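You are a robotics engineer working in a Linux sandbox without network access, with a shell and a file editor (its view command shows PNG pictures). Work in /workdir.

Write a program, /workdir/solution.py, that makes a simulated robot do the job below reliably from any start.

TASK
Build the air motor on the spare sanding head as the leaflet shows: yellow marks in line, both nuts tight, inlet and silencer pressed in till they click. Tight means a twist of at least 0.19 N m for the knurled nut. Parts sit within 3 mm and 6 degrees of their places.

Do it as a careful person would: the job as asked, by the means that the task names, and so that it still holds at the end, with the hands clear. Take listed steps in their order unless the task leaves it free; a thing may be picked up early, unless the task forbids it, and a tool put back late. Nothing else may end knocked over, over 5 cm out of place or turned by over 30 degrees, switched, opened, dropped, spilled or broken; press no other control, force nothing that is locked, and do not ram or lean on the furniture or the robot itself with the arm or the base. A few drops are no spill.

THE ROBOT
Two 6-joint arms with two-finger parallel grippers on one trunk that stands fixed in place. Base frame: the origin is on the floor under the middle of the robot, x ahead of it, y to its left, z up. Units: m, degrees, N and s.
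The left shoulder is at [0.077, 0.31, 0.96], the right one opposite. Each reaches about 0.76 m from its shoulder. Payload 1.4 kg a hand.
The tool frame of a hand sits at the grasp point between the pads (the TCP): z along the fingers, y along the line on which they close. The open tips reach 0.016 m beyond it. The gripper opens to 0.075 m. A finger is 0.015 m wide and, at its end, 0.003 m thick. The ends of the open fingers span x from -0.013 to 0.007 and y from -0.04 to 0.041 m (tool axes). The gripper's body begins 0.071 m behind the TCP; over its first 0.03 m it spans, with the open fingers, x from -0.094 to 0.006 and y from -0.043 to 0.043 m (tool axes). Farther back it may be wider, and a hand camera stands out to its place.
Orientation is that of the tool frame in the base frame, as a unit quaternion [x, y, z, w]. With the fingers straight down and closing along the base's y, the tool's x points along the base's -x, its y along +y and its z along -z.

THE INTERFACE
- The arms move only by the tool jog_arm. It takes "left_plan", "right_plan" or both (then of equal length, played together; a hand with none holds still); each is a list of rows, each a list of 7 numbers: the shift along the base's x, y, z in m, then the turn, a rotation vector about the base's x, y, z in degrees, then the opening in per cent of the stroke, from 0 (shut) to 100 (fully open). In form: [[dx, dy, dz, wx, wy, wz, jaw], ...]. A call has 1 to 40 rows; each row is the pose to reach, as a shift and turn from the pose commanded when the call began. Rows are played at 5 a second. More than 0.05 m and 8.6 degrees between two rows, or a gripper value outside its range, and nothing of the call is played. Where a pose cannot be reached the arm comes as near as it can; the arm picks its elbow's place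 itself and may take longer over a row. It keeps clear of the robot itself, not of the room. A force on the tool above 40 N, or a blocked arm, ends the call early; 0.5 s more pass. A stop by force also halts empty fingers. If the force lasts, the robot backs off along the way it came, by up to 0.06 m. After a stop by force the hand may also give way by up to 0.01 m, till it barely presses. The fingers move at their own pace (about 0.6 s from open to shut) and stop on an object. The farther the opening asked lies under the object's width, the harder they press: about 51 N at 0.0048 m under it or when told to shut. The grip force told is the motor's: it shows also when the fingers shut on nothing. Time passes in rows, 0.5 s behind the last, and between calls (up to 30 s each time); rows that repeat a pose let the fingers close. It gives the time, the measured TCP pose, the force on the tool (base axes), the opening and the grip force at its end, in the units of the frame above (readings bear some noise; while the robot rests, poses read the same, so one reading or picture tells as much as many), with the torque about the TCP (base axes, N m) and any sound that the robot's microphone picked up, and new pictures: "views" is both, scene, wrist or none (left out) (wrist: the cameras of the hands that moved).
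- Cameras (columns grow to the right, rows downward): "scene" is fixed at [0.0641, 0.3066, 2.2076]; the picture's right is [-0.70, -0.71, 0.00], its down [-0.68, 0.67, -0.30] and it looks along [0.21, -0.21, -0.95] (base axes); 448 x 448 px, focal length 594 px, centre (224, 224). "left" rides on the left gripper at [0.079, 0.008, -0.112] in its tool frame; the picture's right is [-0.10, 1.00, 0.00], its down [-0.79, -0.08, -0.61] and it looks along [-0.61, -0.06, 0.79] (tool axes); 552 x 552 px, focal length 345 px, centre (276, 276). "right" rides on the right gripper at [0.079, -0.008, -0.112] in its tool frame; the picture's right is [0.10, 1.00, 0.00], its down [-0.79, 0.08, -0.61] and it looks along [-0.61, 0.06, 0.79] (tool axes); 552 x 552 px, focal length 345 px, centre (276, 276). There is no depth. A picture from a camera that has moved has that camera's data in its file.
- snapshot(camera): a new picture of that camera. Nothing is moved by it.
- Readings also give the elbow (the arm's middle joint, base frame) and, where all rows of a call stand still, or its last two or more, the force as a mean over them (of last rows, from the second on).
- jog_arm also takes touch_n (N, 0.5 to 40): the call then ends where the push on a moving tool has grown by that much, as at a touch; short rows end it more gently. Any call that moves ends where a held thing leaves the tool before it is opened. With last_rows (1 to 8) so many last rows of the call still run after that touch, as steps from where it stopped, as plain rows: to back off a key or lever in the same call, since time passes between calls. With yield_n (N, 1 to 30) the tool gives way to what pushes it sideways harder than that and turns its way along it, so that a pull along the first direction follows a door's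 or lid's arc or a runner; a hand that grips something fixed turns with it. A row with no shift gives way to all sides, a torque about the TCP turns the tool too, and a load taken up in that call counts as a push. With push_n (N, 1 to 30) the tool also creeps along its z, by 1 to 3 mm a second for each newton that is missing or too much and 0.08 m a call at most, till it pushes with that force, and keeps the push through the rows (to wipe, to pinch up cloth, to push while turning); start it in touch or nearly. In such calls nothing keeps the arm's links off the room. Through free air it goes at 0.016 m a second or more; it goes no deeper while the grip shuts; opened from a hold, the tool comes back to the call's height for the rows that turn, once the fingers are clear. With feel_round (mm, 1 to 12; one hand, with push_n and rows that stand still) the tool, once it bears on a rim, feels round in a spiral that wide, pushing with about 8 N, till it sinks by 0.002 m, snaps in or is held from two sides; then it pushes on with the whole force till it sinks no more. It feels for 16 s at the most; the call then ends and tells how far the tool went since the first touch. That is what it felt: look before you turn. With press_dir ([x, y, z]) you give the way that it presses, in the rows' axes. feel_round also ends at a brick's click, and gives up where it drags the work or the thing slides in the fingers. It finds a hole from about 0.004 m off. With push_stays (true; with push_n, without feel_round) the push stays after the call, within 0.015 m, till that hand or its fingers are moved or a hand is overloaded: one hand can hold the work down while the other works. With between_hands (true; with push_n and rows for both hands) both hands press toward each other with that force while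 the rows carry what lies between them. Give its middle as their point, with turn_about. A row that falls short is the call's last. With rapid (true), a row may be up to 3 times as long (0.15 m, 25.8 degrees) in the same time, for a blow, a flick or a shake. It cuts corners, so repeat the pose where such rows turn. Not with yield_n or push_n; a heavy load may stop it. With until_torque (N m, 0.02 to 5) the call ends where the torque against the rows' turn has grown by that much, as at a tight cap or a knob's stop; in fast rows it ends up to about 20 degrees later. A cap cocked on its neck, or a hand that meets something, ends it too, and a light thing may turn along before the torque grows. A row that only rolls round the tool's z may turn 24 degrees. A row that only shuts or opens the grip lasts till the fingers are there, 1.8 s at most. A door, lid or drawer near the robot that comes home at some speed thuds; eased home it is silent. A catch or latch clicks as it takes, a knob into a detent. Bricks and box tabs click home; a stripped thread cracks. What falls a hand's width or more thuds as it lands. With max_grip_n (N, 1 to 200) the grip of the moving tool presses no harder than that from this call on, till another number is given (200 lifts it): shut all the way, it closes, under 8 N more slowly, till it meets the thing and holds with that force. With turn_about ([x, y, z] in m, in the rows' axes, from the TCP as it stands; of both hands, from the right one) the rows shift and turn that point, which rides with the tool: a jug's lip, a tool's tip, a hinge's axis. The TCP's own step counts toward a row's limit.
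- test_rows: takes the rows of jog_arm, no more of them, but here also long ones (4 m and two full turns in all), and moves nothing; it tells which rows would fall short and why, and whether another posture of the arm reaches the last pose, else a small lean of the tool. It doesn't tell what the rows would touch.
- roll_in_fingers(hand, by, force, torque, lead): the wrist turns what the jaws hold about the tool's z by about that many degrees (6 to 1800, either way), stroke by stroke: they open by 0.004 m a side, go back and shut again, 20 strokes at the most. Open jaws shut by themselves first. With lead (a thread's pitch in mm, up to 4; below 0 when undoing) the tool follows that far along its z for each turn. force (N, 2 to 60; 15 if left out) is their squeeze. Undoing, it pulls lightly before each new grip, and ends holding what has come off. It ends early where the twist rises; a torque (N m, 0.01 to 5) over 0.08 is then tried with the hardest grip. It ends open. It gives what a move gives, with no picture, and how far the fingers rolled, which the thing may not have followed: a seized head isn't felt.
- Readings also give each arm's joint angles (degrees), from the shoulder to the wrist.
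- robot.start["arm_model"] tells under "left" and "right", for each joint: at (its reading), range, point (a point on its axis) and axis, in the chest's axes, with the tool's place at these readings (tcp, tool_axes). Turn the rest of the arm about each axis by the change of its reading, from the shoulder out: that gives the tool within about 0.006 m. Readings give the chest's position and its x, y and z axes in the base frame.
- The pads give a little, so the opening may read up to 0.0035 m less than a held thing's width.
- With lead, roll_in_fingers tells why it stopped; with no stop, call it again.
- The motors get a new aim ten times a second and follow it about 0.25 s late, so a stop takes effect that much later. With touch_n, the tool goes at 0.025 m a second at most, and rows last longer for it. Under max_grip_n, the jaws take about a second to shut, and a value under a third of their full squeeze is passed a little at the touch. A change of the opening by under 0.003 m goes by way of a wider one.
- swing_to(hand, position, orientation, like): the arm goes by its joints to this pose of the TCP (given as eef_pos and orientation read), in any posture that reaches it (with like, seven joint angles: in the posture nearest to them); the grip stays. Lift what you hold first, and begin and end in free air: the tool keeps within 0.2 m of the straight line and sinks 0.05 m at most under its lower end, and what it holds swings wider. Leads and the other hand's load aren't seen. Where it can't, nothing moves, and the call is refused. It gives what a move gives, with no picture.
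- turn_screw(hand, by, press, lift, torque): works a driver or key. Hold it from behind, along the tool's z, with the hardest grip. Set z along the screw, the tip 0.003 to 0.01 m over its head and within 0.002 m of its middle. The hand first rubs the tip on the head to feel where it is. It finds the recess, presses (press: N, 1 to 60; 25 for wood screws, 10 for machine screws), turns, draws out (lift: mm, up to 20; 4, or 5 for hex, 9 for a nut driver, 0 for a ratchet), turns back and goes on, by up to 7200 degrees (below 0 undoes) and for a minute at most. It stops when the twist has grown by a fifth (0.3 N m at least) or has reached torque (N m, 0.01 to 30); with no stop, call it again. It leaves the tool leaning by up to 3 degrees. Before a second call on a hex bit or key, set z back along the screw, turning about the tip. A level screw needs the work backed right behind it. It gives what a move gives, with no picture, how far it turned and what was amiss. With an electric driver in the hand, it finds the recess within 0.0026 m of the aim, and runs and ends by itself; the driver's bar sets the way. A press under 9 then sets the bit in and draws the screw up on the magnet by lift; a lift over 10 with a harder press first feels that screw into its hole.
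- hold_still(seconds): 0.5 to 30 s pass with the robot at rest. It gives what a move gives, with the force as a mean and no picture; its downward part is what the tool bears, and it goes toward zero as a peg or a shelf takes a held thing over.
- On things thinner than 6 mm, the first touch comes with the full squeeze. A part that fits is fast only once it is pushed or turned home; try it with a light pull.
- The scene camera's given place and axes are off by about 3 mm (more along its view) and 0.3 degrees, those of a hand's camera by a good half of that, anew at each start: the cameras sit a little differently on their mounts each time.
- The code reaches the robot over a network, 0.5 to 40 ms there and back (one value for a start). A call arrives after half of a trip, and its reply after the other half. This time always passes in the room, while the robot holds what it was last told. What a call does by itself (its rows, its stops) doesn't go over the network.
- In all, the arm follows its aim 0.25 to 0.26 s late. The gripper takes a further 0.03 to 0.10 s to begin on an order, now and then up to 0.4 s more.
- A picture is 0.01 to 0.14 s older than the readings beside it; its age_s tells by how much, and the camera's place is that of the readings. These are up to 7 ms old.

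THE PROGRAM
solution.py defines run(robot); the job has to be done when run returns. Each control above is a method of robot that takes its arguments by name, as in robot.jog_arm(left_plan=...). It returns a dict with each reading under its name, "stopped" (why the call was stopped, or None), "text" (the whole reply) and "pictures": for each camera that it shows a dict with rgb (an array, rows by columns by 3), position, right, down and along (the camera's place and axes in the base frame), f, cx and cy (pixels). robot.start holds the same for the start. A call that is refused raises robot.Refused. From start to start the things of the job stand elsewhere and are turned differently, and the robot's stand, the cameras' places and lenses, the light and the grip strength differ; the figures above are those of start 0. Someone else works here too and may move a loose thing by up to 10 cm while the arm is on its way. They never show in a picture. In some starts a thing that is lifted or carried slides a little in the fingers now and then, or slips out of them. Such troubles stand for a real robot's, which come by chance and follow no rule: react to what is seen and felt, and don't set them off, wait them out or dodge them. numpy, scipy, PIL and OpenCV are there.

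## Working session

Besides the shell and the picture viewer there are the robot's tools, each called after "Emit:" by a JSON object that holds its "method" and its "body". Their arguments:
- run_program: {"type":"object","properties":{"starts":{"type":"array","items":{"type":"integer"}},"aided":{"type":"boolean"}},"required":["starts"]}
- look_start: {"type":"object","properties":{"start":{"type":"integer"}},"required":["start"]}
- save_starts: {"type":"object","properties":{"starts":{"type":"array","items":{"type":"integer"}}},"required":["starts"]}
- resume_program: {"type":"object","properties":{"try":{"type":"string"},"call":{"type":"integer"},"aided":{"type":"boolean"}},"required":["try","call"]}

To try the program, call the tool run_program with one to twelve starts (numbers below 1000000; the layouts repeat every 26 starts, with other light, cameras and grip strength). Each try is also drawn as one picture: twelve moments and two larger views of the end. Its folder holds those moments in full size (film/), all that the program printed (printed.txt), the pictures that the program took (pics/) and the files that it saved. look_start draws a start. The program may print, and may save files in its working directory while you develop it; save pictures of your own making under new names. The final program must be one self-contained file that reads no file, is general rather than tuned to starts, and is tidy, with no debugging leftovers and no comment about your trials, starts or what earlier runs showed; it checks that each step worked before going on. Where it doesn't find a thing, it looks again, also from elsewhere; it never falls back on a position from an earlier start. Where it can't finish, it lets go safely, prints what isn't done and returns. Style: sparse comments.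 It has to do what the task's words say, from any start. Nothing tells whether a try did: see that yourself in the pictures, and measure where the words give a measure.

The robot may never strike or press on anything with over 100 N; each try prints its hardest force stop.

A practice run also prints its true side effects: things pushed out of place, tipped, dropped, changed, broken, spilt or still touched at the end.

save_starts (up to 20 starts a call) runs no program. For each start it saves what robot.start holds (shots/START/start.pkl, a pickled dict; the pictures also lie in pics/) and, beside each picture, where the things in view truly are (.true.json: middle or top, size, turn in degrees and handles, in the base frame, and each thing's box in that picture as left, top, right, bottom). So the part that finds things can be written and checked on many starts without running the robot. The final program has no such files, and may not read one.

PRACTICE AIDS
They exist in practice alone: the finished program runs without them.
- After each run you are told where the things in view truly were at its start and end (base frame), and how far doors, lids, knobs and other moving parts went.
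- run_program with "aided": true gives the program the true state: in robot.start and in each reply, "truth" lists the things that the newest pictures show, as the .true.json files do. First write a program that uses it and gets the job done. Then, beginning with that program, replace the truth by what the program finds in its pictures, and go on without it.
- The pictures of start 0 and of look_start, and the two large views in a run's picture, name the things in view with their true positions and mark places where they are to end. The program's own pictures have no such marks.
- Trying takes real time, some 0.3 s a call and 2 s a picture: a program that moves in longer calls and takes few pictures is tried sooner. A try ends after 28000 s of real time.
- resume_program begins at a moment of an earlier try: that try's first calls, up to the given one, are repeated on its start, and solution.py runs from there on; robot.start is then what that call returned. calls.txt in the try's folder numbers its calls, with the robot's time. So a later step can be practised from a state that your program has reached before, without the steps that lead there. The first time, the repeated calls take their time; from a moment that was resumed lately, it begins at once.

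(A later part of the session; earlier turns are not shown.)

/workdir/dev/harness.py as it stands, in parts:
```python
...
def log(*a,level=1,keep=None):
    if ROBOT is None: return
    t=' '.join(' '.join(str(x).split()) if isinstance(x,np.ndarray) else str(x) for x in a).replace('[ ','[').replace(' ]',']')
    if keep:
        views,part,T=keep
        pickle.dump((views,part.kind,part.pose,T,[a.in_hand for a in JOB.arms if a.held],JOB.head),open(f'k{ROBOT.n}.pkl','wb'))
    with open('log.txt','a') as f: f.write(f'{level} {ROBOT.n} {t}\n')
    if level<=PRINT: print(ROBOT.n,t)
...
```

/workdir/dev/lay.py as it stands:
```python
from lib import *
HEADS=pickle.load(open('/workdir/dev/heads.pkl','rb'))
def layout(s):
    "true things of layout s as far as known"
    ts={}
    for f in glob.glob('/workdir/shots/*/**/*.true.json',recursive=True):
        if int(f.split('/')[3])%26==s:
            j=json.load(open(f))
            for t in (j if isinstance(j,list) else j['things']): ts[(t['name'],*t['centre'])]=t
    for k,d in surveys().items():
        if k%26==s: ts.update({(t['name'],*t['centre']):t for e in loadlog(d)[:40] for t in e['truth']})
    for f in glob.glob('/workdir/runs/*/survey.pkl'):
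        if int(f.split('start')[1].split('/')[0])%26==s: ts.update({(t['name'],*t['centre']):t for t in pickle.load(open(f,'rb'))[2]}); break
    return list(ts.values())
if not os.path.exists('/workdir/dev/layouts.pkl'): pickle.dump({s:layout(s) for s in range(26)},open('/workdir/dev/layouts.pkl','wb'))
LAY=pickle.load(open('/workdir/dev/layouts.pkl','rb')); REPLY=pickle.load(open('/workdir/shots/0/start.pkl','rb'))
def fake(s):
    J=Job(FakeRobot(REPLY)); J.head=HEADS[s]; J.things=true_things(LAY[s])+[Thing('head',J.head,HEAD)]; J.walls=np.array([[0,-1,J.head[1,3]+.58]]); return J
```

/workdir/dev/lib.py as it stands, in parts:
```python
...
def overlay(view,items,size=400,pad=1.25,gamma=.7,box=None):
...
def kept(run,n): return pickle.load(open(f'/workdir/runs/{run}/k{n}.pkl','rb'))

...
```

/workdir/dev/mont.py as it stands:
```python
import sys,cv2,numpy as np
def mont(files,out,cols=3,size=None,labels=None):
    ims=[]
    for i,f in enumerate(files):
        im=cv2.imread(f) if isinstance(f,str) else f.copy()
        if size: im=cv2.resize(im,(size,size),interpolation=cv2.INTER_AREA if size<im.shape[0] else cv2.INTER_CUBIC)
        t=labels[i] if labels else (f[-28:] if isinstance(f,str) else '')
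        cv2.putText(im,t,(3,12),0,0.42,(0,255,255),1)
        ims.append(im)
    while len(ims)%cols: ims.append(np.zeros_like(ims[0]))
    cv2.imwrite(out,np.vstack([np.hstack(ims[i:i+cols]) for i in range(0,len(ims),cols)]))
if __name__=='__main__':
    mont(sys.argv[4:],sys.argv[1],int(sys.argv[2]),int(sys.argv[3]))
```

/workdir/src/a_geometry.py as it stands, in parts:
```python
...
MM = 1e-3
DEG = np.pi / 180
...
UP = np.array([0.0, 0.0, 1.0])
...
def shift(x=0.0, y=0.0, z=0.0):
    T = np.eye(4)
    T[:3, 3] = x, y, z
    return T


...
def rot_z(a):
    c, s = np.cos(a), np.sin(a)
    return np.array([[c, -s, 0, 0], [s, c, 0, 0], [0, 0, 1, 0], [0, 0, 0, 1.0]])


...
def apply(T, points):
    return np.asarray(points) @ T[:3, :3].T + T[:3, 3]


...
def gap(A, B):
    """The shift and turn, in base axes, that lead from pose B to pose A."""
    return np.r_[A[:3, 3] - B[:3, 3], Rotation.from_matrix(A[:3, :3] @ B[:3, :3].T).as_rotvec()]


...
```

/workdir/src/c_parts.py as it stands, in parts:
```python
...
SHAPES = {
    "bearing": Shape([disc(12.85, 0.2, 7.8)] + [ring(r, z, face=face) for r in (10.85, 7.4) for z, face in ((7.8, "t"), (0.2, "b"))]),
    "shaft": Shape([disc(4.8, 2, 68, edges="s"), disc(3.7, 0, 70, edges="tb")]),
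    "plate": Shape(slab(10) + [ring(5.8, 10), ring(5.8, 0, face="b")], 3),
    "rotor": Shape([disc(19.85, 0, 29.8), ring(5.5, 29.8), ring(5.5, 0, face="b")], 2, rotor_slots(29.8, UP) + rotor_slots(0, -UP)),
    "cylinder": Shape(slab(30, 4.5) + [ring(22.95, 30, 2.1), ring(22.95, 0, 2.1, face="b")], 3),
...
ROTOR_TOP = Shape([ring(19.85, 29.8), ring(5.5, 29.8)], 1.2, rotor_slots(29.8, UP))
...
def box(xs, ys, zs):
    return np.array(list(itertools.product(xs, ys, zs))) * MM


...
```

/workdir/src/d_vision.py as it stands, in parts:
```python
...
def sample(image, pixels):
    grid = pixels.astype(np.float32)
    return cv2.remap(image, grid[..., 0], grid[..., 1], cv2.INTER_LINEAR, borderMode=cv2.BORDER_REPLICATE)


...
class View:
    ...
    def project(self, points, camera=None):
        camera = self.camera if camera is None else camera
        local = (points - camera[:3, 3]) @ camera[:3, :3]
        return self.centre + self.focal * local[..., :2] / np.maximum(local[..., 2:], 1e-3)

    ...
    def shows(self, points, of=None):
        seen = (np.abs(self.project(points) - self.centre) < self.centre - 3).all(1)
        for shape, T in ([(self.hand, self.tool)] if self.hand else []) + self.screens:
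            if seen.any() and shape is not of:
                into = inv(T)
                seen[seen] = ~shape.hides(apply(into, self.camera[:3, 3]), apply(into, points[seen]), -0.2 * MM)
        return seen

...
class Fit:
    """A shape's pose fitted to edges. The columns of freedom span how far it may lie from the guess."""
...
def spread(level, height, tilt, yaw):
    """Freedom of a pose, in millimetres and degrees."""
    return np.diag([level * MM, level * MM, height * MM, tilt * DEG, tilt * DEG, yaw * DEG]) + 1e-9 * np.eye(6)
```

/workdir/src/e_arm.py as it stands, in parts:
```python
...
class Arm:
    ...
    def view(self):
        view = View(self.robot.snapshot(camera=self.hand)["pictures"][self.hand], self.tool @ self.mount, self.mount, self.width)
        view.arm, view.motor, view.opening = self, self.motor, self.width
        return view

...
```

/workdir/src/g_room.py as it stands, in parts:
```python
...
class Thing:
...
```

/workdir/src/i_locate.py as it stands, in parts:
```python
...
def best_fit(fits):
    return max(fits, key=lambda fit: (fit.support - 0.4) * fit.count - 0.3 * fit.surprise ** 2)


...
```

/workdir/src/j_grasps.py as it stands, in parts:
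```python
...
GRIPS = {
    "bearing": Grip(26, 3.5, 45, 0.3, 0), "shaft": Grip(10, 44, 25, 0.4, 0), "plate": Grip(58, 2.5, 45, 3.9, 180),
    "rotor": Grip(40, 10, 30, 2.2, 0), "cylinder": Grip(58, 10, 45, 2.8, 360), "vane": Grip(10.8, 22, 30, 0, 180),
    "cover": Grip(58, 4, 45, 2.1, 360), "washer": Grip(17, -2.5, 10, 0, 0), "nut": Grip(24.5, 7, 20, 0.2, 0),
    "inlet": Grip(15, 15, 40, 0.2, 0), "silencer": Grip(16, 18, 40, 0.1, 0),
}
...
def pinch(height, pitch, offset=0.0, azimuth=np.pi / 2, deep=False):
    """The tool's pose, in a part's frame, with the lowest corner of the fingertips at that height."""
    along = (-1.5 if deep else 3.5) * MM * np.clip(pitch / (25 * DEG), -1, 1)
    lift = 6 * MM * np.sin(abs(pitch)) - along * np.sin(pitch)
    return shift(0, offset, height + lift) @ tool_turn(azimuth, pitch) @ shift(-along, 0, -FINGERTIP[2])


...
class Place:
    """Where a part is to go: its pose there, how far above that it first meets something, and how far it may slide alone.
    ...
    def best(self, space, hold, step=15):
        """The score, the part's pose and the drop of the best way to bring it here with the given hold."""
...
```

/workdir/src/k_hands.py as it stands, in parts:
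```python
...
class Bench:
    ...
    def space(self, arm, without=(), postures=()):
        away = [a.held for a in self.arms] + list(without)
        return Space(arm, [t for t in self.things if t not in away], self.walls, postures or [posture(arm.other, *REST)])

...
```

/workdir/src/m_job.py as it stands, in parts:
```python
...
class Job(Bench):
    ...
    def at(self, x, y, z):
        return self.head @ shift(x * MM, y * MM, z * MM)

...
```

```bash
cd /workdir/dev; cat > vd.py <<'E'
from lay import *
print(' '*18,' '.join(f'{a:4d}' for a in range(-180,180,15)))
for s in (0,1,2,5,8,11):
    J=fake(s)
    J.things=[t for t in J.things if t.kind in('head','leaflet','block','board')]
    for k,z in (('shaft',58),('plate',70),('rotor',80),('cylinder',80)):
        t=Thing(k,J.at(0,0,z)); t.built=True; J.things.append(t)
    sp=J.space(J.arms[0])
    for az,w in ((90,10.8),(0,3)):
      out=[]; GRIPS['vane']=GRIPS['vane']._replace(width=w)
      for a in range(-180,180,15):
        p=Place('vane',J.at(0,0,80)@rot_z(a*DEG)@shift(15.2*MM),30,(23,))
        out.append(max(p.best(sp,pinch(22*MM,pi*DEG,0,az*DEG))[0] for pi in range(-40,61,5)))
      print(f'{s:2d}',f'{HEADS[s][0,3]:.2f} {HEADS[s][1,3]:5.2f} {az:3d} ',' '.join(f'{x:4.1f}' for x in out))
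E
time python3 vd.py; grep -n "SLOTS\|STOCK\|MATERIALS\|MARKS" -A3 ../src/gg_find.py | head -50
```

```text
                   -180 -165 -150 -135 -120 -105  -90  -75  -60  -45  -30  -15    0   15   30   45   60   75   90  105  120  135  150  165
 0 0.49 -0.00  90   1.4  1.4  1.4  1.4  1.4  1.4  1.4  1.4  0.1  0.0  0.0  0.8  1.3  1.0  1.0  1.1  0.7  1.4  1.4  1.4  1.4  0.4  0.0  0.8
 0 0.49 -0.00   0   2.0  2.0  1.8  0.0  0.0  1.4  1.3  1.4  2.0  2.0  2.0  2.0  2.0  1.9  1.7  0.0  0.0  0.0  0.6  0.7  1.9  2.0  2.0  2.0
 1 0.44  0.05  90   1.4  1.4  1.4  1.4  1.4  1.4  1.4  1.4  1.2  1.1  1.0  1.4  1.4  1.3  1.1  1.1  1.4  1.4  1.4  1.4  1.4  1.3  1.3  1.3
 1 0.44  0.05   0   2.0  2.0  2.0  1.8  1.6  1.9  1.8  1.9  2.0  2.0  2.0  2.0  2.0  2.0  1.9  1.8  1.6  1.6  1.3  1.5  1.9  2.0  2.0  2.0
 2 0.54 -0.05  90   0.7  1.2  1.4  1.4  1.4  1.4  1.4  1.0  0.0  0.0  0.0  0.0  0.0  0.6  0.7  0.4  0.0  1.4  1.4  1.3  0.0  0.0  0.0  0.0
 2 0.54 -0.05   0   2.0  1.8  0.0  0.0  0.0  0.0  0.8  1.3  1.9  1.9  1.9  1.9  1.8  1.2  0.0  0.0  0.0  0.0  0.0  0.0  1.9  2.0  2.0  2.0
 5 0.44 -0.10  90   1.4  1.4  1.4  1.4  1.4  1.4  1.4  0.0  0.0  0.0  0.0  0.7  1.3  1.0  1.0  0.9  0.3  1.4  1.4  1.1  0.0  0.0  0.0  0.8
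 5 0.44 -0.10   0   1.9  0.0  0.0  0.0  0.0  1.6  1.4  1.4  1.9  2.0  1.9  1.9  1.9  0.6  0.0  0.0  0.0  0.0  0.4  0.4  1.9  2.0  2.0  2.0
 8 0.39 -0.00  90   1.4  1.4  1.4  1.4  1.4  1.4  1.4  1.4  1.2  1.1  1.3  1.4  1.4  1.3  1.2  1.2  1.4  1.4  1.4  1.4  1.4  1.3  1.3  1.4
 8 0.39 -0.00   0   2.0  2.0  1.9  1.7  1.9  1.9  1.8  1.9  2.0  2.0  2.0  2.0  2.0  2.0  1.9  1.7  1.9  1.7  1.3  1.5  1.9  2.0  2.0  2.0
11 0.39 -0.10  90   1.4  1.4  1.4  1.4  1.4  1.4  1.0  0.0  0.0  0.0  1.0  1.3  1.4  1.0  1.0  1.1  0.8  1.4  1.4  1.1  0.0  0.0  0.8  1.0
11 0.39 -0.10   0   1.9  0.4  0.0  0.0  1.4  1.9  1.6  1.7  2.0  2.0  2.0  2.0  1.9  0.8  0.0  0.0  1.6  0.8  1.0  1.0  1.9  2.0  2.0  2.0
5:MATERIALS = {
6-    "green": ((-175, -120), (0.16, 0.4), (-1, 0.4)), "wood": ((-68, -45), (0.25, 0.7), (-0.8, 1)),
7-    "gold": ((-97, -69), (0.25, 9), (-1, 1)), "blue": ((85, 150), (0.15, 9), (-9, 1)),
8-    "red": ((-28, 20), (0.15, 9), (-9, 1)), "brown": ((-60, -20), (0.3, 9), (-9, -0.45)),
--
13:STOCK = {
14-    "leaflet": (1, "metal", 0, 0.6), "block": (1, "wood", 17, 0.4), "board": (1, "wood", 7, 0.4),
15-    "plate": (2, "gold", 9, 0.4), "cover": (1, "blue", 15, 0.4), "cylinder": (1, "metal", 29, 0.3),
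16-    "rotor": (1, "black", 28, 0.3), "bearing": (2, "red", 7, 2), "nut": (2, "black", 16, 0.35),
--
20:SLOTS = {
21-    ("block", "vane"): [shift(x * MM, 22 * MM, 6 * MM) @ rot_z(90 * DEG) for x in range(-64, 65, 32)],
22-    ("block", "shaft"): [shift(40 * MM, -27.5 * MM, 6 * MM)],
23-    ("board", "washer"): [shift(-68 * MM, y * MM, 16 * MM) for y in (22, -22)],
--
26:MARKS = {"cylinder": box((-26.5, -24), (-4, 0, 4), (30,)), "cover": box((-18, -15, 15, 18), (16, 19, 22), (16,))}
27-GUESSES = {"rotor": (0, 18, 36, 54), **dict.fromkeys(("block", "board", "cylinder"), (0, 180))}
28-TOPPLES = TIPPY + ("rotor", "nut")
29-
--
37:    for value, (low, high), soft in zip((np.angle(colour) / DEG, np.abs(colour), logs[..., 1]), MATERIALS[material], (8, 0.08, 0.3)):
38-        result = result * np.clip(np.minimum(value - low, high - value) / soft + 0.5, 0, 1)
39-    return result
40-
--
147:        warmth = [self.average(apply(thing.pose @ rot_z(a), MARKS[thing.kind]), lambda logs: logs[:, 0] - logs[:, 2])[0].mean() for a in (0, np.pi)]
148-        thing.mark = abs(warmth[0] - warmth[1])  #D
149-        thing.pose = thing.pose @ rot_z(np.pi * np.argmax(warmth))
150-
--
157:                if kind in MARKS:
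158-                    self.orient(thing)
159-                self.add(thing)
160-                count -= 1
--
168:        shape, (_, material, height, weight) = SHAPES[kind], STOCK[kind]
169-        for holder in self.things:
170:            for slot in SLOTS.get((holder.kind, kind), ()):
171-                thing = Thing(kind, holder.pose @ slot)
172-                merit = self.examine(thing, 1.5 * MM)
173-                thing.why += (-1,)  #D
--
193:    return max(shares) > 0.3 and (b.kind, a.kind) not in SLOTS
real	0m3.506s
user	0m3.425s
sys	0m0.052s
```

```bash
cd /workdir/dev; cat ../src/gg_find.py; cat ed.py
```

```text
# ---------------------------------------------------------------- finding the things on the table

TABLE_CHROMA, CELL = -0.2 - 0.13j, 2.5 * MM
# Hue (degrees), saturation and lightness over the table's: the range of each.
MATERIALS = {
    "green": ((-175, -120), (0.16, 0.4), (-1, 0.4)), "wood": ((-68, -45), (0.25, 0.7), (-0.8, 1)),
    "gold": ((-97, -69), (0.25, 9), (-1, 1)), "blue": ((85, 150), (0.15, 9), (-9, 1)),
    "red": ((-28, 20), (0.15, 9), (-9, 1)), "brown": ((-60, -20), (0.3, 9), (-9, -0.45)),
    "black": ((-999, 999), (-1, 0.18), (-9, -0.35)), "white": ((-999, 999), (-1, 0.16), (-0.1, 1)),
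    "metal": ((-999, 999), (-1, 0.16), (-0.9, 1)), "dim": ((-999, 999), (-1, 0.33), (-1, -0.14)),
}
# How many there are of each, its material, the height (mm) at which it is looked for, and how telling its colour is.
STOCK = {
    "leaflet": (1, "metal", 0, 0.6), "block": (1, "wood", 17, 0.4), "board": (1, "wood", 7, 0.4),
    "plate": (2, "gold", 9, 0.4), "cover": (1, "blue", 15, 0.4), "cylinder": (1, "metal", 29, 0.3),
    "rotor": (1, "black", 28, 0.3), "bearing": (2, "red", 7, 2), "nut": (2, "black", 16, 0.35),
    "silencer": (1, "white", 45, 0.35), "shaft": (1, "metal", 66, 0.2), "vane": (5, "brown", 27, 0.5),
    "inlet": (1, "metal", 39, 0.3), "washer": (2, "metal", 1, 0.2),
}
SLOTS = {
    ("block", "vane"): [shift(x * MM, 22 * MM, 6 * MM) @ rot_z(90 * DEG) for x in range(-64, 65, 32)],
    ("block", "shaft"): [shift(40 * MM, -27.5 * MM, 6 * MM)],
    ("board", "washer"): [shift(-68 * MM, y * MM, 16 * MM) for y in (22, -22)],
}
# Where a part bears its yellow mark or its lettering.
MARKS = {"cylinder": box((-26.5, -24), (-4, 0, 4), (30,)), "cover": box((-18, -15, 15, 18), (16, 19, 22), (16,))}
GUESSES = {"rotor": (0, 18, 36, 54), **dict.fromkeys(("block", "board", "cylinder"), (0, 180))}
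TOPPLES = TIPPY + ("rotor", "nut")


def chroma(logs):
    return logs[..., 0] - logs[..., 1] + 1j * (logs[..., 2] - logs[..., 1])


def likeness(logs, material):
    colour, result = chroma(logs), 1.0
    for value, (low, high), soft in zip((np.angle(colour) / DEG, np.abs(colour), logs[..., 1]), MATERIALS[material], (8, 0.08, 0.3)):
        result = result * np.clip(np.minimum(value - low, high - value) / soft + 0.5, 0, 1)
    return result


def balanced(views):
    """Those of one camera's views that show the green table top, which serves as their white balance."""
    samples = [2 * np.log(view.tones[view.clear][::7]) for view in views]
    colours = chroma(np.vstack(samples))
    greenest = colours[np.argsort((colours / TABLE_CHROMA).real)[-len(colours) // 3:]]
    for view, logs in zip(views, samples):
        green = np.abs(chroma(logs) - np.median(greenest.real) - 1j * np.median(greenest.imag)) < 0.09
        if green.mean() > 0.05:
            view.balance = np.median(logs[green], axis=0) - [TABLE_CHROMA.real, 0, TABLE_CHROMA.imag]
            view.open = view.clear.copy()
            yield view


def lying(shape):
    T = rot_x(90 * DEG) @ shift(z=-shape.height / 2)
    return shift(z=-apply(T, shape.cloud)[:, 2].min()) @ T


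class Chart:
    """The table from above, put together from many views."""

    def __init__(self, views):
        self.views, self.things = [], []
        self.grid = np.stack(np.meshgrid(np.arange(0.1, 0.95, CELL), np.arange(-0.75, 0.75, CELL), TABLE_Z, indexing="ij"), -1)[:, :, 0]
        for _, group in itertools.groupby(views, lambda view: view.arm):
            self.views += balanced(list(group))
        green = cv2.morphologyEx(np.uint8(self.layer("green", 0)[0] > 0.5), cv2.MORPH_OPEN, np.ones((7, 7)))
        if not green.any():
            raise Failure("the table was not found")
        self.table = cv2.fillConvexPoly(0 * green, cv2.convexHull(cv2.findNonZero(green)), 1) > 0

    def average(self, points, measure):
        """A measure of the colour at the points, near views counting more, and how well each point is seen."""
        total, weights = np.zeros(len(points)), np.full(len(points), 0.1)
        for view in self.views:
            columns, rows = np.clip(view.project(points) + 0.5, 0, 2 * view.centre).astype(int).T
            seen = view.open[rows, columns]
            weight = (0.4 / norm(points[seen] - view.camera[:3, 3])) ** 3
            total[seen] += weight * measure(2 * np.log(view.tones[rows[seen], columns[seen]]) - view.balance)
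            weights[seen] += weight
        return total / weights, 1 - 0.1 / weights

    def layer(self, material, height):
        """How much each cell looks like the material and how much unlike it, at a height over what stands there."""
        like, seen = self.average(self.grid.reshape(-1, 3) + height * UP, lambda logs: likeness(logs, material))
        return np.float32([like, seen - like]).reshape(2, *self.grid.shape[:2])

    def add(self, thing):
        self.things.append(thing)
        for prism in thing.shape.solids:
            corners = apply(thing.pose, np.vstack([prism.outline(8 * MM)[0] + z * UP for z in (prism.z0, prism.z1)]))
            top = corners[:, 2].max()
            if top > TABLE_Z + 0.033 and thing.kind not in TIPPY:
                for view in self.views:
                    view.open &= ~view.covered([corners], 4)
            elif tilt_of(thing.pose) < 0.1 and thing.kind not in TIPPY + ("washer",):
                over = prism.flat_gap(apply(prism.into @ inv(thing.pose), self.grid)) < 0
                self.grid[over, 2] = np.maximum(self.grid[over, 2], top)

    def candidates(self, points, material, height):
        """Level poses at which a patch of the material has the outline of the points above that height."""
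        def footprint(yaw, depth):
            chosen = apply(rot_z(yaw), points[points[:, 2] < height + depth])
            hull = cv2.convexHull(np.round(16 * (chosen[:, 1::-1] / CELL + half)).astype(np.int32))
            return cv2.fillConvexPoly(np.zeros((2 * half + 1,) * 2, np.uint8), hull, 1, shift=4)

        (like, unlike), points = self.layer(material, height), points[points[:, 2] >= height]
        reach = norm(points[:, :2]).max()
        half = int(reach / CELL) + 6
        best, best_yaw = np.zeros_like(like), np.zeros_like(like)
        for yaw in np.arange(-90, 90, 400 / half) * DEG if reach > 0.55 * np.ptp(points[:, :2], axis=0).min() else [0.0]:
            inside = footprint(yaw, 0.1)
            around = (np.abs(cv2.distanceTransform(1 - inside, cv2.DIST_L2, 3) - 3) < 1.6) & (footprint(yaw, 1) == 0)
            response = cv2.filter2D(like * self.table, -1, inside / inside.sum()) * cv2.filter2D(unlike, -1, around / around.sum()) ** 2
            best_yaw[response > best], best = yaw, np.maximum(best, response)
        peaks = np.argwhere((best == cv2.dilate(best, np.ones((half, half)))) & (best > 0.05))
        peaks = sorted(map(tuple, peaks), key=lambda cell: -best[cell])
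        return [(best[cell], shift(*self.grid[cell]) @ rot_z(best_yaw[cell])) for cell in peaks]

    def witnesses(self, thing, count=5):
        """The views that show a thing best, each knowing what may hide it."""
        def merit(view):
            columns, rows = np.clip(view.project(thing.cloud[::5]), 0, 2 * view.centre).astype(int).T
            return view.open[rows, columns].mean() / norm(thing.middle - view.camera[:3, 3]) ** 2

        views = sorted((view for view in self.views if merit(view) > 0), key=merit)[-count:]
        for view in views:
            view.screens = screens(view, thing, self.things)
        return views

    def examine(self, thing, reach):
        """Fits a thing within reach of its pose. Returns how well the pictures bear it out."""
        T, shape = thing.pose, thing.shape
        views, angular = self.witnesses(thing), thing.kind not in ROUND or tilt_of(T) > 1
        ticks = np.linspace(-reach, reach, 11)
        moves = np.array(list(itertools.product(ticks, ticks, [0], ticks[1::2] / max(shape.reach, 0.025) if angular else [0])))
        scores = edge_scores(views, shape, T, moves)
        x, y, _, yaw = moves[scores.argmax()]
        thing.pose = Fit(views, shape, T, spread(reach / MM, 0, 0, 8 * angular), (3, 2), nudged(T, np.array([x, y, 0, 0, 0, yaw]))).pose
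        fits = [Fit([view], shape, thing.pose, spread(2, 1, 0, 0), (2, 1.5), search([view], shape, thing.pose, 3.1 * MM, MM)[0])
                for view in views]
        thing.why = scores.max(), sum(fit.support * fit.count for fit in fits) / (15 + sum(fit.count for fit in fits)), sum(fit.count for fit in fits)  #D
        return sum(fit.support * fit.count for fit in fits) / (15 + sum(fit.count for fit in fits))

    def orient(self, thing):
        warmth = [self.average(apply(thing.pose @ rot_z(a), MARKS[thing.kind]), lambda logs: logs[:, 0] - logs[:, 2])[0].mean() for a in (0, np.pi)]
        thing.mark = abs(warmth[0] - warmth[1])  #D
        thing.pose = thing.pose @ rot_z(np.pi * np.argmax(warmth))

    def find(self, kind, count):
        """Adds the likeliest things of a kind. Returns whether there are so many."""
        self.all = []  #D
        for merit, thing in sorted(self.possible(kind, count), key=lambda find: -find[0]) if count else ():
            self.all.append((merit, thing)); thing.merit = merit  #D
            if merit > 0.66 and count and not self.taken(thing):
                if kind in MARKS:
                    self.orient(thing)
                self.add(thing)
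                count -= 1
        return not count

    def taken(self, thing):
        return any(overlap(thing, other) for other in self.things if norm(thing.middle - other.middle) < other.shape.reach + 0.1)

    def possible(self, kind, count):
        """Things of a kind that may be there, each with its merit."""
        shape, (_, material, height, weight) = SHAPES[kind], STOCK[kind]
        for holder in self.things:
            for slot in SLOTS.get((holder.kind, kind), ()):
                thing = Thing(kind, holder.pose @ slot)
                merit = self.examine(thing, 1.5 * MM)
                thing.why += (-1,)  #D
                count -= int(merit > 0.45)
                yield merit + 0.25, thing
        stances = [(LEAFLET_LEAN if kind == "leaflet" else np.eye(4), height * MM, GUESSES.get(kind, (0,)))]
        materials = [material] + ["dim"] * (kind in ("inlet", "shaft"))
        if kind in TOPPLES:
            stances.append((lying(shape), 0.8 * lying(shape)[2, 3], (0, 180)))
        for (stance, level, yaws), material in itertools.product(stances * (count > 0), materials):
            found = self.candidates(apply(stance, shape.cloud), material, level)
            free = ((response, place) for response, place in found if not self.taken(Thing(kind, place @ stance)))
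            for (response, place), yaw in itertools.product(itertools.islice(free, count + (3 if shape.reach > 0.01 else 6)), yaws):
                thing = Thing(kind, place @ rot_z(yaw * DEG) @ stance)
                merit = self.examine(thing, 6 * MM + 0.05 * shape.reach + 0.1 * shape.height * (tilt_of(stance) > 1))
                thing.why += (response,)  #D
                yield merit + min(weight * response, 0.35), thing


def overlap(a, b):
    """Whether one of two things lies for a good part inside the other, which is no holder of it."""
    shares = [(u.shape.distance(apply(inv(u.pose), v.cloud[::3])) < 0.5 * MM).mean() for u, v in ((a, b), (b, a))]
    return max(shares) > 0.3 and (b.kind, a.kind) not in SLOTS
import re
def sub(f,a,b):
    f='/workdir/'+(f if '/' in f else __import__('glob').glob(f'/workdir/src/{f}_*')[0][9:]); s=open(f).read(); assert s.count(a)==1,(f,s.count(a),a); open(f,'w').write(s.replace(a,b))
def put(f,text):
    "replaces the def/class whose header begins text (same indent), or appends it"
    f=__import__('glob').glob(f'/workdir/src/{f}_*')[0]; s=open(f).read(); text=text.strip('\n')+'\n'
    ind,kind,name=re.match(r'( *)(def|class) (\w+)',text).groups()
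    ms=list(re.finditer(rf'^{ind}{kind} {name}\b.*\n(?:\n*{ind} +.*\n)*',s,re.M)); assert len(ms)<2,name
    s=s[:ms[0].start()]+text+s[ms[0].end():] if ms else s.rstrip('\n')+('\n\n' if ind else '\n\n\n')+text
    open(f,'w').write(s)
def cut(f,name):
    f=__import__('glob').glob(f'/workdir/src/{f}_*')[0]; s=open(f).read()
    m=re.search(rf'\n*^( *)(?:def|class) {name}\b.*\n(?:\n*\1 +.*\n)*',s,re.M); open(f,'w').write(s[:m.start()]+'\n'+s[m.end():])
```

```bash
cd /workdir/dev; cat > vo.py <<'E'
from lib import *
import re
def warmth(view,T):
    P=np.array([apply(T@rot_z(a*DEG),box(np.arange(12,19),(0,),(29.8,))) for a in range(0,360,4)])
    seen=view.shows(P.reshape(-1,3)+1.5*MM*UP).reshape(P.shape[:2])
    t=sample(view.tones,view.project(P)); w=2*np.log(t[...,0]/t[...,2])
    return np.where(seen.sum(1)>2,(w*seen).sum(1)/np.maximum(seen.sum(1),1),np.nan)
ims=[];lab=[]
for run in ['032_start52','032_start57','032_start59','032_start62','032_start64','032_start71']:
    L=open(f'/workdir/runs/{run}/log.txt').read().split('\n')
    for i,l in enumerate(L):
        if 'turn rotor' in l:
            n=int([x for x in L[i:] if ' inspect' in x][0].split()[1])
            views,kind,T0,T,_,H=kept(run,n)
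            R=H@shift(z=.08)@rot_z(np.arctan2(*(T[1::-1,3]-H[1::-1,3])))
            for v in views: v.screens=[(s,P) for s,P in v.screens if s is not SHAPES['rotor'] and s is not SHAPES['vane']]
            fr=spread(.7,.3,.3,15)
            f=best_fit(Fit(views,ROTOR_TOP,R,fr,(3,2,1.5),R@rot_z(a*DEG)) for a in range(-32,33,8))
            out=''
            for v in views:
                w=warmth(v,f.pose); w=w-np.nanmedian(w); w3=np.fmax(w,np.fmax(np.roll(w,1),np.roll(w,-1)))
                out+=' | '+' '.join('  -' if np.isnan(x) else f'{100*x:3.0f}' for x in w3[::18])
                if len(ims)<12 and run[-2:] in ('52','59'):
                    c=v.project(apply(R,.03*UP)); ims.append(overlay(v,[(ROTOR_TOP,shift(z=9))],260,box=(*c,55))); lab.append(f'{n}')
            print(run[-2:],n,(gap(f.pose,R)/U).round(1)[[0,1,2,5]],round(f.support,2),f.count,out)
mont(ims,'/workdir/view/a.png',6,labels=lab)
E
python3 vo.py
```

```text
52 218 [-0.3  0.3  0.1  4.4] 0.71 372  |  63   8   0   4  -2 |  54  -1  -1   3   0
52 249 [-0.9  0.  -0.2 23.7] 0.78 297  |  72   -  -1  -1  74 |  44   -   -   -  25
57 265 [-0.6  0.2  0.2  2.7] 0.87 351  |  87  14   1   3   2 |  62   0   0  11   0
57 288 [-0.5 -0.4  0.1  2.7] 0.83 323  |  78  16   5   3  99 |  43   0   0   -  30
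57 314 [-0.3 -1.1  0.1 -0.4] 0.82 328  |  92  17   0  65  97 |  41  -1   0   -  29
57 334 [-0.7  0.2  0.1  4.4] 0.81 340  |  77  12  80  75 101 |  35  -7  19   -  20
57 432 [-0.6  0.7  0.3 -4.9] 0.75 363  |  84  78  90  79 107 |   -  10  21  13  15
59 208 [-0.4 -0.3 -0.1  7.4] 0.74 319  |  67   7  -0  -0  -2 |  42   2   -   -   0
59 235 [ 0.  -0.6  0.2 11.9] 0.66 330  |  66  12   1  -0  75 |  43   -   -  -5  27
59 261 [ -0.7  -0.5   0.2 -22.1] 0.62 358  |  70  64   2   1  72 | 107  -3  -3   4  59
59 446 [-0.3  0.1 -0.1 12.9] 0.63 290  |  77   5   -   -  73 |  43  -0   1   4  74
59 505 [-0.4  0.3  0.   8.1] 0.61 321  |  55   4  57  49  71 |  52  -8  28   -  84
62 285 [-0.2  0.3  0.   6.6] 0.71 354  |  70  10   3  -1   4 |  61  -1  -1   -   1
62 314 [-0.2 -0.6 -0.1  4.1] 0.74 356  |  74  11   5   5  78 |  39  -2   0   -  26
62 336 [-0.2 -0.4 -0.1  4.1] 0.79 368  |  80   8   2  66  76 |  42  -2  -0   -  28
62 358 [-0.3 -0.4 -0.2  2.8] 0.81 356  |  76  10  66  67  77 |  38  -5  11   -  24
62 382 [-0.6 -0.1 -0.1  0.7] 0.78 370  |  69  51  87  84  97 |  31   5   -  13  32
64 234 [-0.3  0.1  0.1  6.7] 0.71 349  |  61   -   9   -  -1 |  61  -3  -6   -  -4
64 261 [ 0.1 -0.4 -0.   6.6] 0.73 368  |  71  12  -0  -1  71 |  49  -5  -3   2  25
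64 358 [0.4 0.1 0.2 9.7] 0.8 399  |  40  -3  -5  28  48 |  73   7   2  66  78
64 424 [ -0.8  -0.4   0.1 -31.9] 0.62 358  |  78  83   5  66  70 |  69  -7 -12  14  -0
71 260 [-0.6  0.7  0.1  5. ] 0.81 391  |  75  10  -2   2   5 |  49  -1  -1  -1  -2
71 282 [-0.   0.5 -0.2  6.9] 0.79 357  |  74  10  -3   6  80 |  40  -4  -1   -  21
71 389 [ 0.9  0.2 -0.   3.7] 0.77 353  |  81  10  -1  74  92 |  41  -3  -1   -  24
71 415 [-0.2  0.5 -0.   5. ] 0.77 368  |  80  11  69  72  82 |  37  -9  18   -  20
71 487 [-0.2  0.8 -0.   0.4] 0.72 371  |  77  56  95  88  97 |  29  10   -  17  35
```

View /workdir/view/a.png

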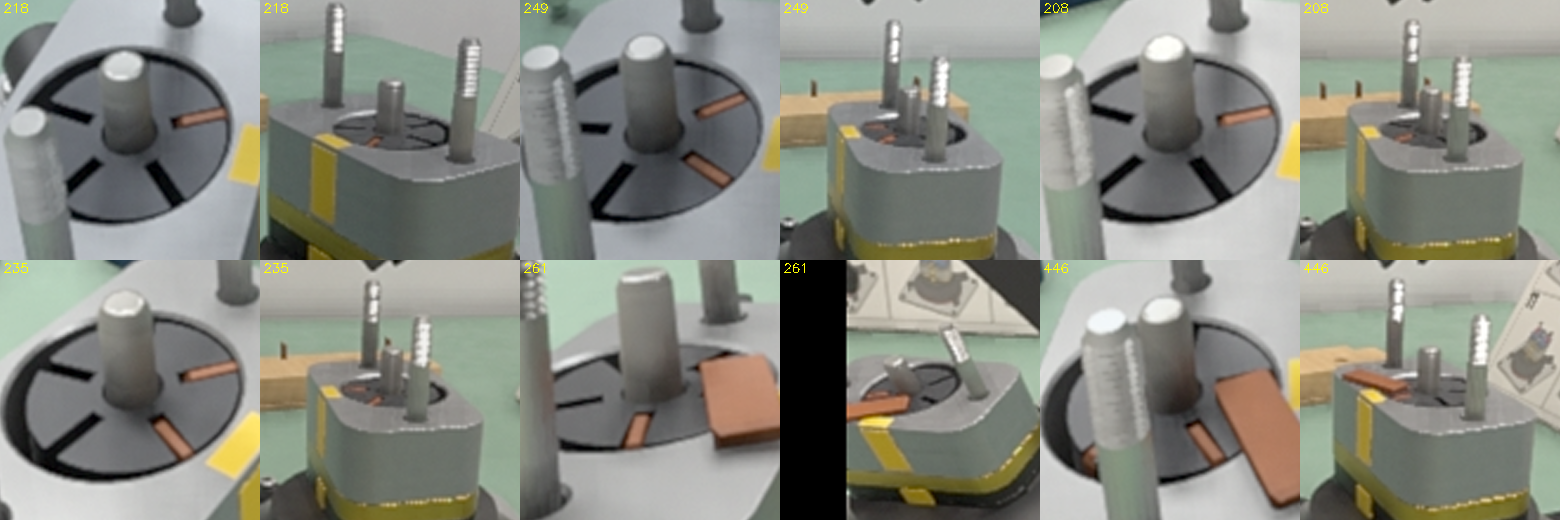

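```bash
cd /workdir; for f in runs/03[12]*/log.txt; do grep -B4 "STOP" $f | grep -v "^4" | grep "STOP\|width\|engage\|slide\|turn rotor\|stroke" | cut -c1-130 | sed "s#^#${f:14:2} #" ; done | grep -B1 STOP | grep -v "^--" | head -50; echo; grep -h TROUBLE runs/032*/log.txt | cut -d' ' -f3- | sort | uniq -c | sort -rn
```

```text
30 1 152   width 39.7 28.1
30 0 153 STOP stopped in row 7 (right hand): the held thing left the tool; the commanded pose is now the measured one []
30 1 228   width 57.9 45.0
30 0 229 STOP stopped in row 7 (left hand): the held thing left the tool; the commanded pose is now the measured one []
32 0 180 STOP stopped in row 3 (right hand): the force on the tool passed its limit at 40 N (the readings are from after the stop); t
32 1 185   width 57.9 41.6
32 0 186 STOP stopped in row 7 (right hand): the arm was blocked; the commanded pose is now the measured one []
43 0 102 STOP stopped in row 8 (left hand): the force on the tool passed its limit at 40 N (the readings are from after the stop); th
43 1 264  engage [-2. -2.2 -3.8 -2.6 0.6 0.]
43 0 266 STOP stopped in row 5 (right hand): the force on the tool passed its limit at 40 N (the readings are from after the stop); t
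47 1 172   width 39.8 27.0
47 0 174 STOP None ['right hand out of reach, approached as far as the arm can: row 2 (row 2: the arm would meet the other arm; short
50 0 267 STOP stopped in row 4 (left hand): the force on the tool passed its limit at 40 N (the readings are from after the stop); th
51 0 572 STOP None ['right hand out of reach, approached as far as the arm can: row 14 (row 14: the arm would meet the other arm; sho
51 1 573   stroke 0 7.4 140 [-0.08] 0.06 0 0.0239
51 0 576 STOP None ['right hand out of reach, approached as far as the arm can: row 4 (row 4: the arm would meet the other arm; short
51 0 579 STOP None ['right hand out of reach, approached as far as the arm can: row 1 (row 1: the arm would meet the other arm; short
51 1 580   stroke 1 6.9 140 [-0.03] 0.02 0 0.0239
51 0 583 STOP None ['right hand out of reach, approached as far as the arm can: row 2 (row 2: the arm would meet the other arm; short
51 0 586 STOP None ['right hand out of reach, approached as far as the arm can: row 28 (row 28: the arm would meet the other arm; sho
51 1 587   stroke 2 6.4 140 [-0.04] -0.01 0 0.0236
51 0 590 STOP None ['right hand out of reach, approached as far as the arm can: row 3 (row 3: the arm would meet the other arm; short
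51 0 595 STOP None ['right hand out of reach, approached as far as the arm can: row 1 (row 1: the arm would meet the other arm; short
51 1 596   stroke 3 7.8 140 [0.03] -0.01 0 0.0239
51 0 599 STOP None ['right hand out of reach, approached as far as the arm can: row 3 (row 3: the arm would meet the other arm; short
51 0 602 STOP None ['right hand out of reach, approached as far as the arm can: row 28 (row 28: the arm would meet the other arm; sho
51 1 603   stroke 4 7.3 140 [-0.04] -0.01 0 0.0241
51 0 606 STOP None ['right hand out of reach, approached as far as the arm can: row 3 (row 3: the arm would meet the other arm; short
51 0 609 STOP None ['right hand out of reach, approached as far as the arm can: row 1 (row 1: the arm would meet the other arm; short
51 1 610   stroke 5 6.8 140 [0.05] -0.01 0 0.0235
51 0 613 STOP None ['right hand out of reach, approached as far as the arm can: row 3 (row 3: the arm would meet the other arm; short
51 0 616 STOP None ['right hand out of reach, approached as far as the arm can: row 28 (row 28: the arm would meet the other arm; sho
51 1 617   stroke 6 6.3 140 [-0.01] -0.01 0 0.024
51 0 620 STOP None ['right hand out of reach, approached as far as the arm can: row 3 (row 3: the arm would meet the other arm; short
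51 0 625 STOP None ['right hand out of reach, approached as far as the arm can: row 27 (row 27: the arm would meet the other arm; sho
51 1 626   stroke 7 7.8 140 [0.01] -0.01 0 0.0239
51 0 629 STOP None ['right hand out of reach, approached as far as the arm can: row 4 (row 4: the arm would meet the other arm; short
51 0 632 STOP None ['right hand out of reach, approached as far as the arm can: row 1 (row 1: the arm would meet the other arm; short
51 1 633   stroke 8 7.4 140 [0.04] -0.01 0 0.0241
51 0 636 STOP None ['right hand out of reach, approached as far as the arm can: row 2 (row 2: the arm would meet the other arm; short
51 0 639 STOP None ['right hand out of reach, approached as far as the arm can: row 28 (row 28: the arm would meet the other arm; sho
51 1 640   stroke 9 6.9 140 [-0.02] -0.0 0 0.0235
51 0 643 STOP None ['right hand out of reach, approached as far as the arm can: row 4 (row 4: the arm would meet the other arm; short
51 0 646 STOP None ['right hand out of reach, approached as far as the arm can: row 28 (row 28: the arm would meet the other arm; sho
51 1 647   stroke 10 6.4 140 [-0.06] -0.01 0 0.024
51 0 650 STOP None ['right hand out of reach, approached as far as the arm can: row 2 (row 2: the arm would meet the other arm; short
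51 0 655 STOP None ['right hand out of reach, approached as far as the arm can: row 26 (row 26: the arm would meet the other arm; sho
51 1 656   stroke 11 7.6 140 [-0.] -0.01 0 0.0238
51 0 659 STOP None ['right hand out of reach, approached as far as the arm can: row 3 (row 3: the arm would meet the other arm; short
51 0 662 STOP None ['right hand out of reach, approached as far as the arm can: row 1 (row 1: the arm would meet the other arm; short

     16 TROUBLE no free way for the right arm
     13 TROUBLE the vane did not go in
      9 TROUBLE the vane does not go down to its seat
      5 TROUBLE vane gone
      4 TROUBLE the vane is not seen in the fingers
      4 TROUBLE no vane is to be seen
      3 TROUBLE the washer is not seen in the fingers
      3 TROUBLE the fingers missed the vane
      3 TROUBLE no hand reaches the place of the vane
      2 TROUBLE no grasp takes the plate to its place
      1 TROUBLE the vane slipped out of the fingers
      1 TROUBLE the vane is not where it was
      1 TROUBLE the plate slipped out of the fingers
      1 TROUBLE the plate is not where it was
      1 TROUBLE the nut slipped out of the fingers
      1 TROUBLE the fingers missed the shaft
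      1 TROUBLE the cylinder is not where it was
      1 TROUBLE the bearing is not where it was
      1 TROUBLE no free way for the left arm
```

```bash
cd /workdir; for f in runs/032*/log.txt; do grep -v "^[24]" $f | grep -B2 "STOP"  | cut -c1-150 | sed "s#^#${f:14:2} #" ; done | head -24; cd dev; cat > nf.py <<'E'
from lib import *
import re
for f in sorted(glob.glob(f'/workdir/runs/{sys.argv[1]}*/log.txt')):
    L=open(f).read().split('\n'); last=None
    for i,l in enumerate(L):
        if 'TROUBLE no free' in l:
            fn=re.findall(r', in (\w+)',L[i+1]); st=[x for x in L[:i] if 'STEP' in x][-1].split()[3]
            if (st,fn)!=last: print(f.split('/')[-2],l.split()[1],'step',st,l.split()[-2],fn[2:])
            last=(st,fn)
E
python3 nf.py 032
```

```text
54 1 820   width 9.8 29.3
54 1 826  engage [9.3 1.8 -12.4 0.3 0.5 21.1]
54 0 828 STOP None ['left hand out of reach, approached as far as the arm can: row 12 (row 12: the arm would meet the other arm; short by 0.005 m and 1.0
54 --
54 1 846   width 9.8 30.3
54 1 851  engage [3.2 -0.1 -12. 1. -1.2 3.1]
54 0 852 STOP None ['left hand out of reach, approached as far as the arm can: row 4 (row 4: the arm would meet the other arm; short by 0.009 m and 1.0 d
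54 0 855 STOP None ['left hand out of reach, approached as far as the arm can: row 4 (row 4: the arm would meet the other arm; short by 0.004 m and 1.0 d
54 1 859  engage [-2.1 -0.7 -4.1 1. 2.4 0.1]
54 0 860 STOP None ['left hand out of reach, approached as far as the arm can: row 5 (row 5: the arm would meet the other arm; short by 0.008 m and 1.0 d
54 0 863 STOP None ['left hand out of reach, approached as far as the arm can: row 3 (row 3: the arm would meet the other arm; short by 0.006 m and 1.0 d
54 1 867  engage [-1.1 0.1 -6.2 1.6 2.9 -1.4]
54 0 868 STOP None ['left hand out of reach, approached as far as the arm can: row 4 (row 4: the arm would meet the other arm; short by 0.006 m and 1.0 d
54 0 871 STOP None ['left hand out of reach, approached as far as the arm can: row 8 (row 8: the arm would meet the other arm; short by 0.026 m and 2.0 d
54 1 875  engage [-1.1 -0.3 -1.9 0.9 1.5 -1.8]
54 0 877 STOP None ['left hand out of reach, approached as far as the arm can: row 5 (row 5: the arm would meet the other arm; short by 0.016 m and 2.0 d
57 1 476   pick miss [2.2 0.6 0.7] [0.3 0.2 -0.3]
57 1 477   width 57.7 41.4
57 0 478 STOP stopped in row 8 (right hand): the arm was blocked; the commanded pose is now the measured one []
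60 1 294   width 9.7 28.2
60 1 300  engage [-4.8 1. -4.1 1.4 4.5 0.]
60 0 302 STOP stopped in row 33 (left hand): the held thing left the tool; the commanded pose is now the measured one []
63 1 407   pick miss [1. -0.8 -0.] [-0.4 0. -0.]
63 1 408   width 58.0 41.9
032_start57 433 step 10 right ['insert', 'fetch', 'pick', 'travel', 'route']
032_start57 480 step 10 right ['stack', 'insert', 'watch', 'travel', 'park', 'route']
032_start60 161 step 4 right ['insert', 'fetch', 'pick', 'travel', 'route']
032_start62 110 step 2 right ['stack', 'insert', 'fetch', 'pick', 'travel', 'park', 'route']
032_start63 463 step 10 right ['insert', 'fetch', 'pick', 'travel', 'route']
032_start63 505 step 10 right ['stack', 'insert', 'watch', 'travel', 'park', 'route']
032_start64 280 step 7 right ['vane', 'insert', 'watch', 'travel', 'park', 'route']
032_start64 358 step 7 right ['settle', 'press', 'watch', 'travel', 'park', 'route']
032_start65 68 step 0 right ['insert', 'fetch', 'pick', 'travel', 'route']
032_start67 176 step 4 right ['insert', 'fetch', 'pick', 'travel', 'route']
032_start67 220 step 4 right ['stack', 'insert', 'watch', 'travel', 'park', 'route']
032_start71 665 step 15 left ['insert', 'travel', 'route']
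```

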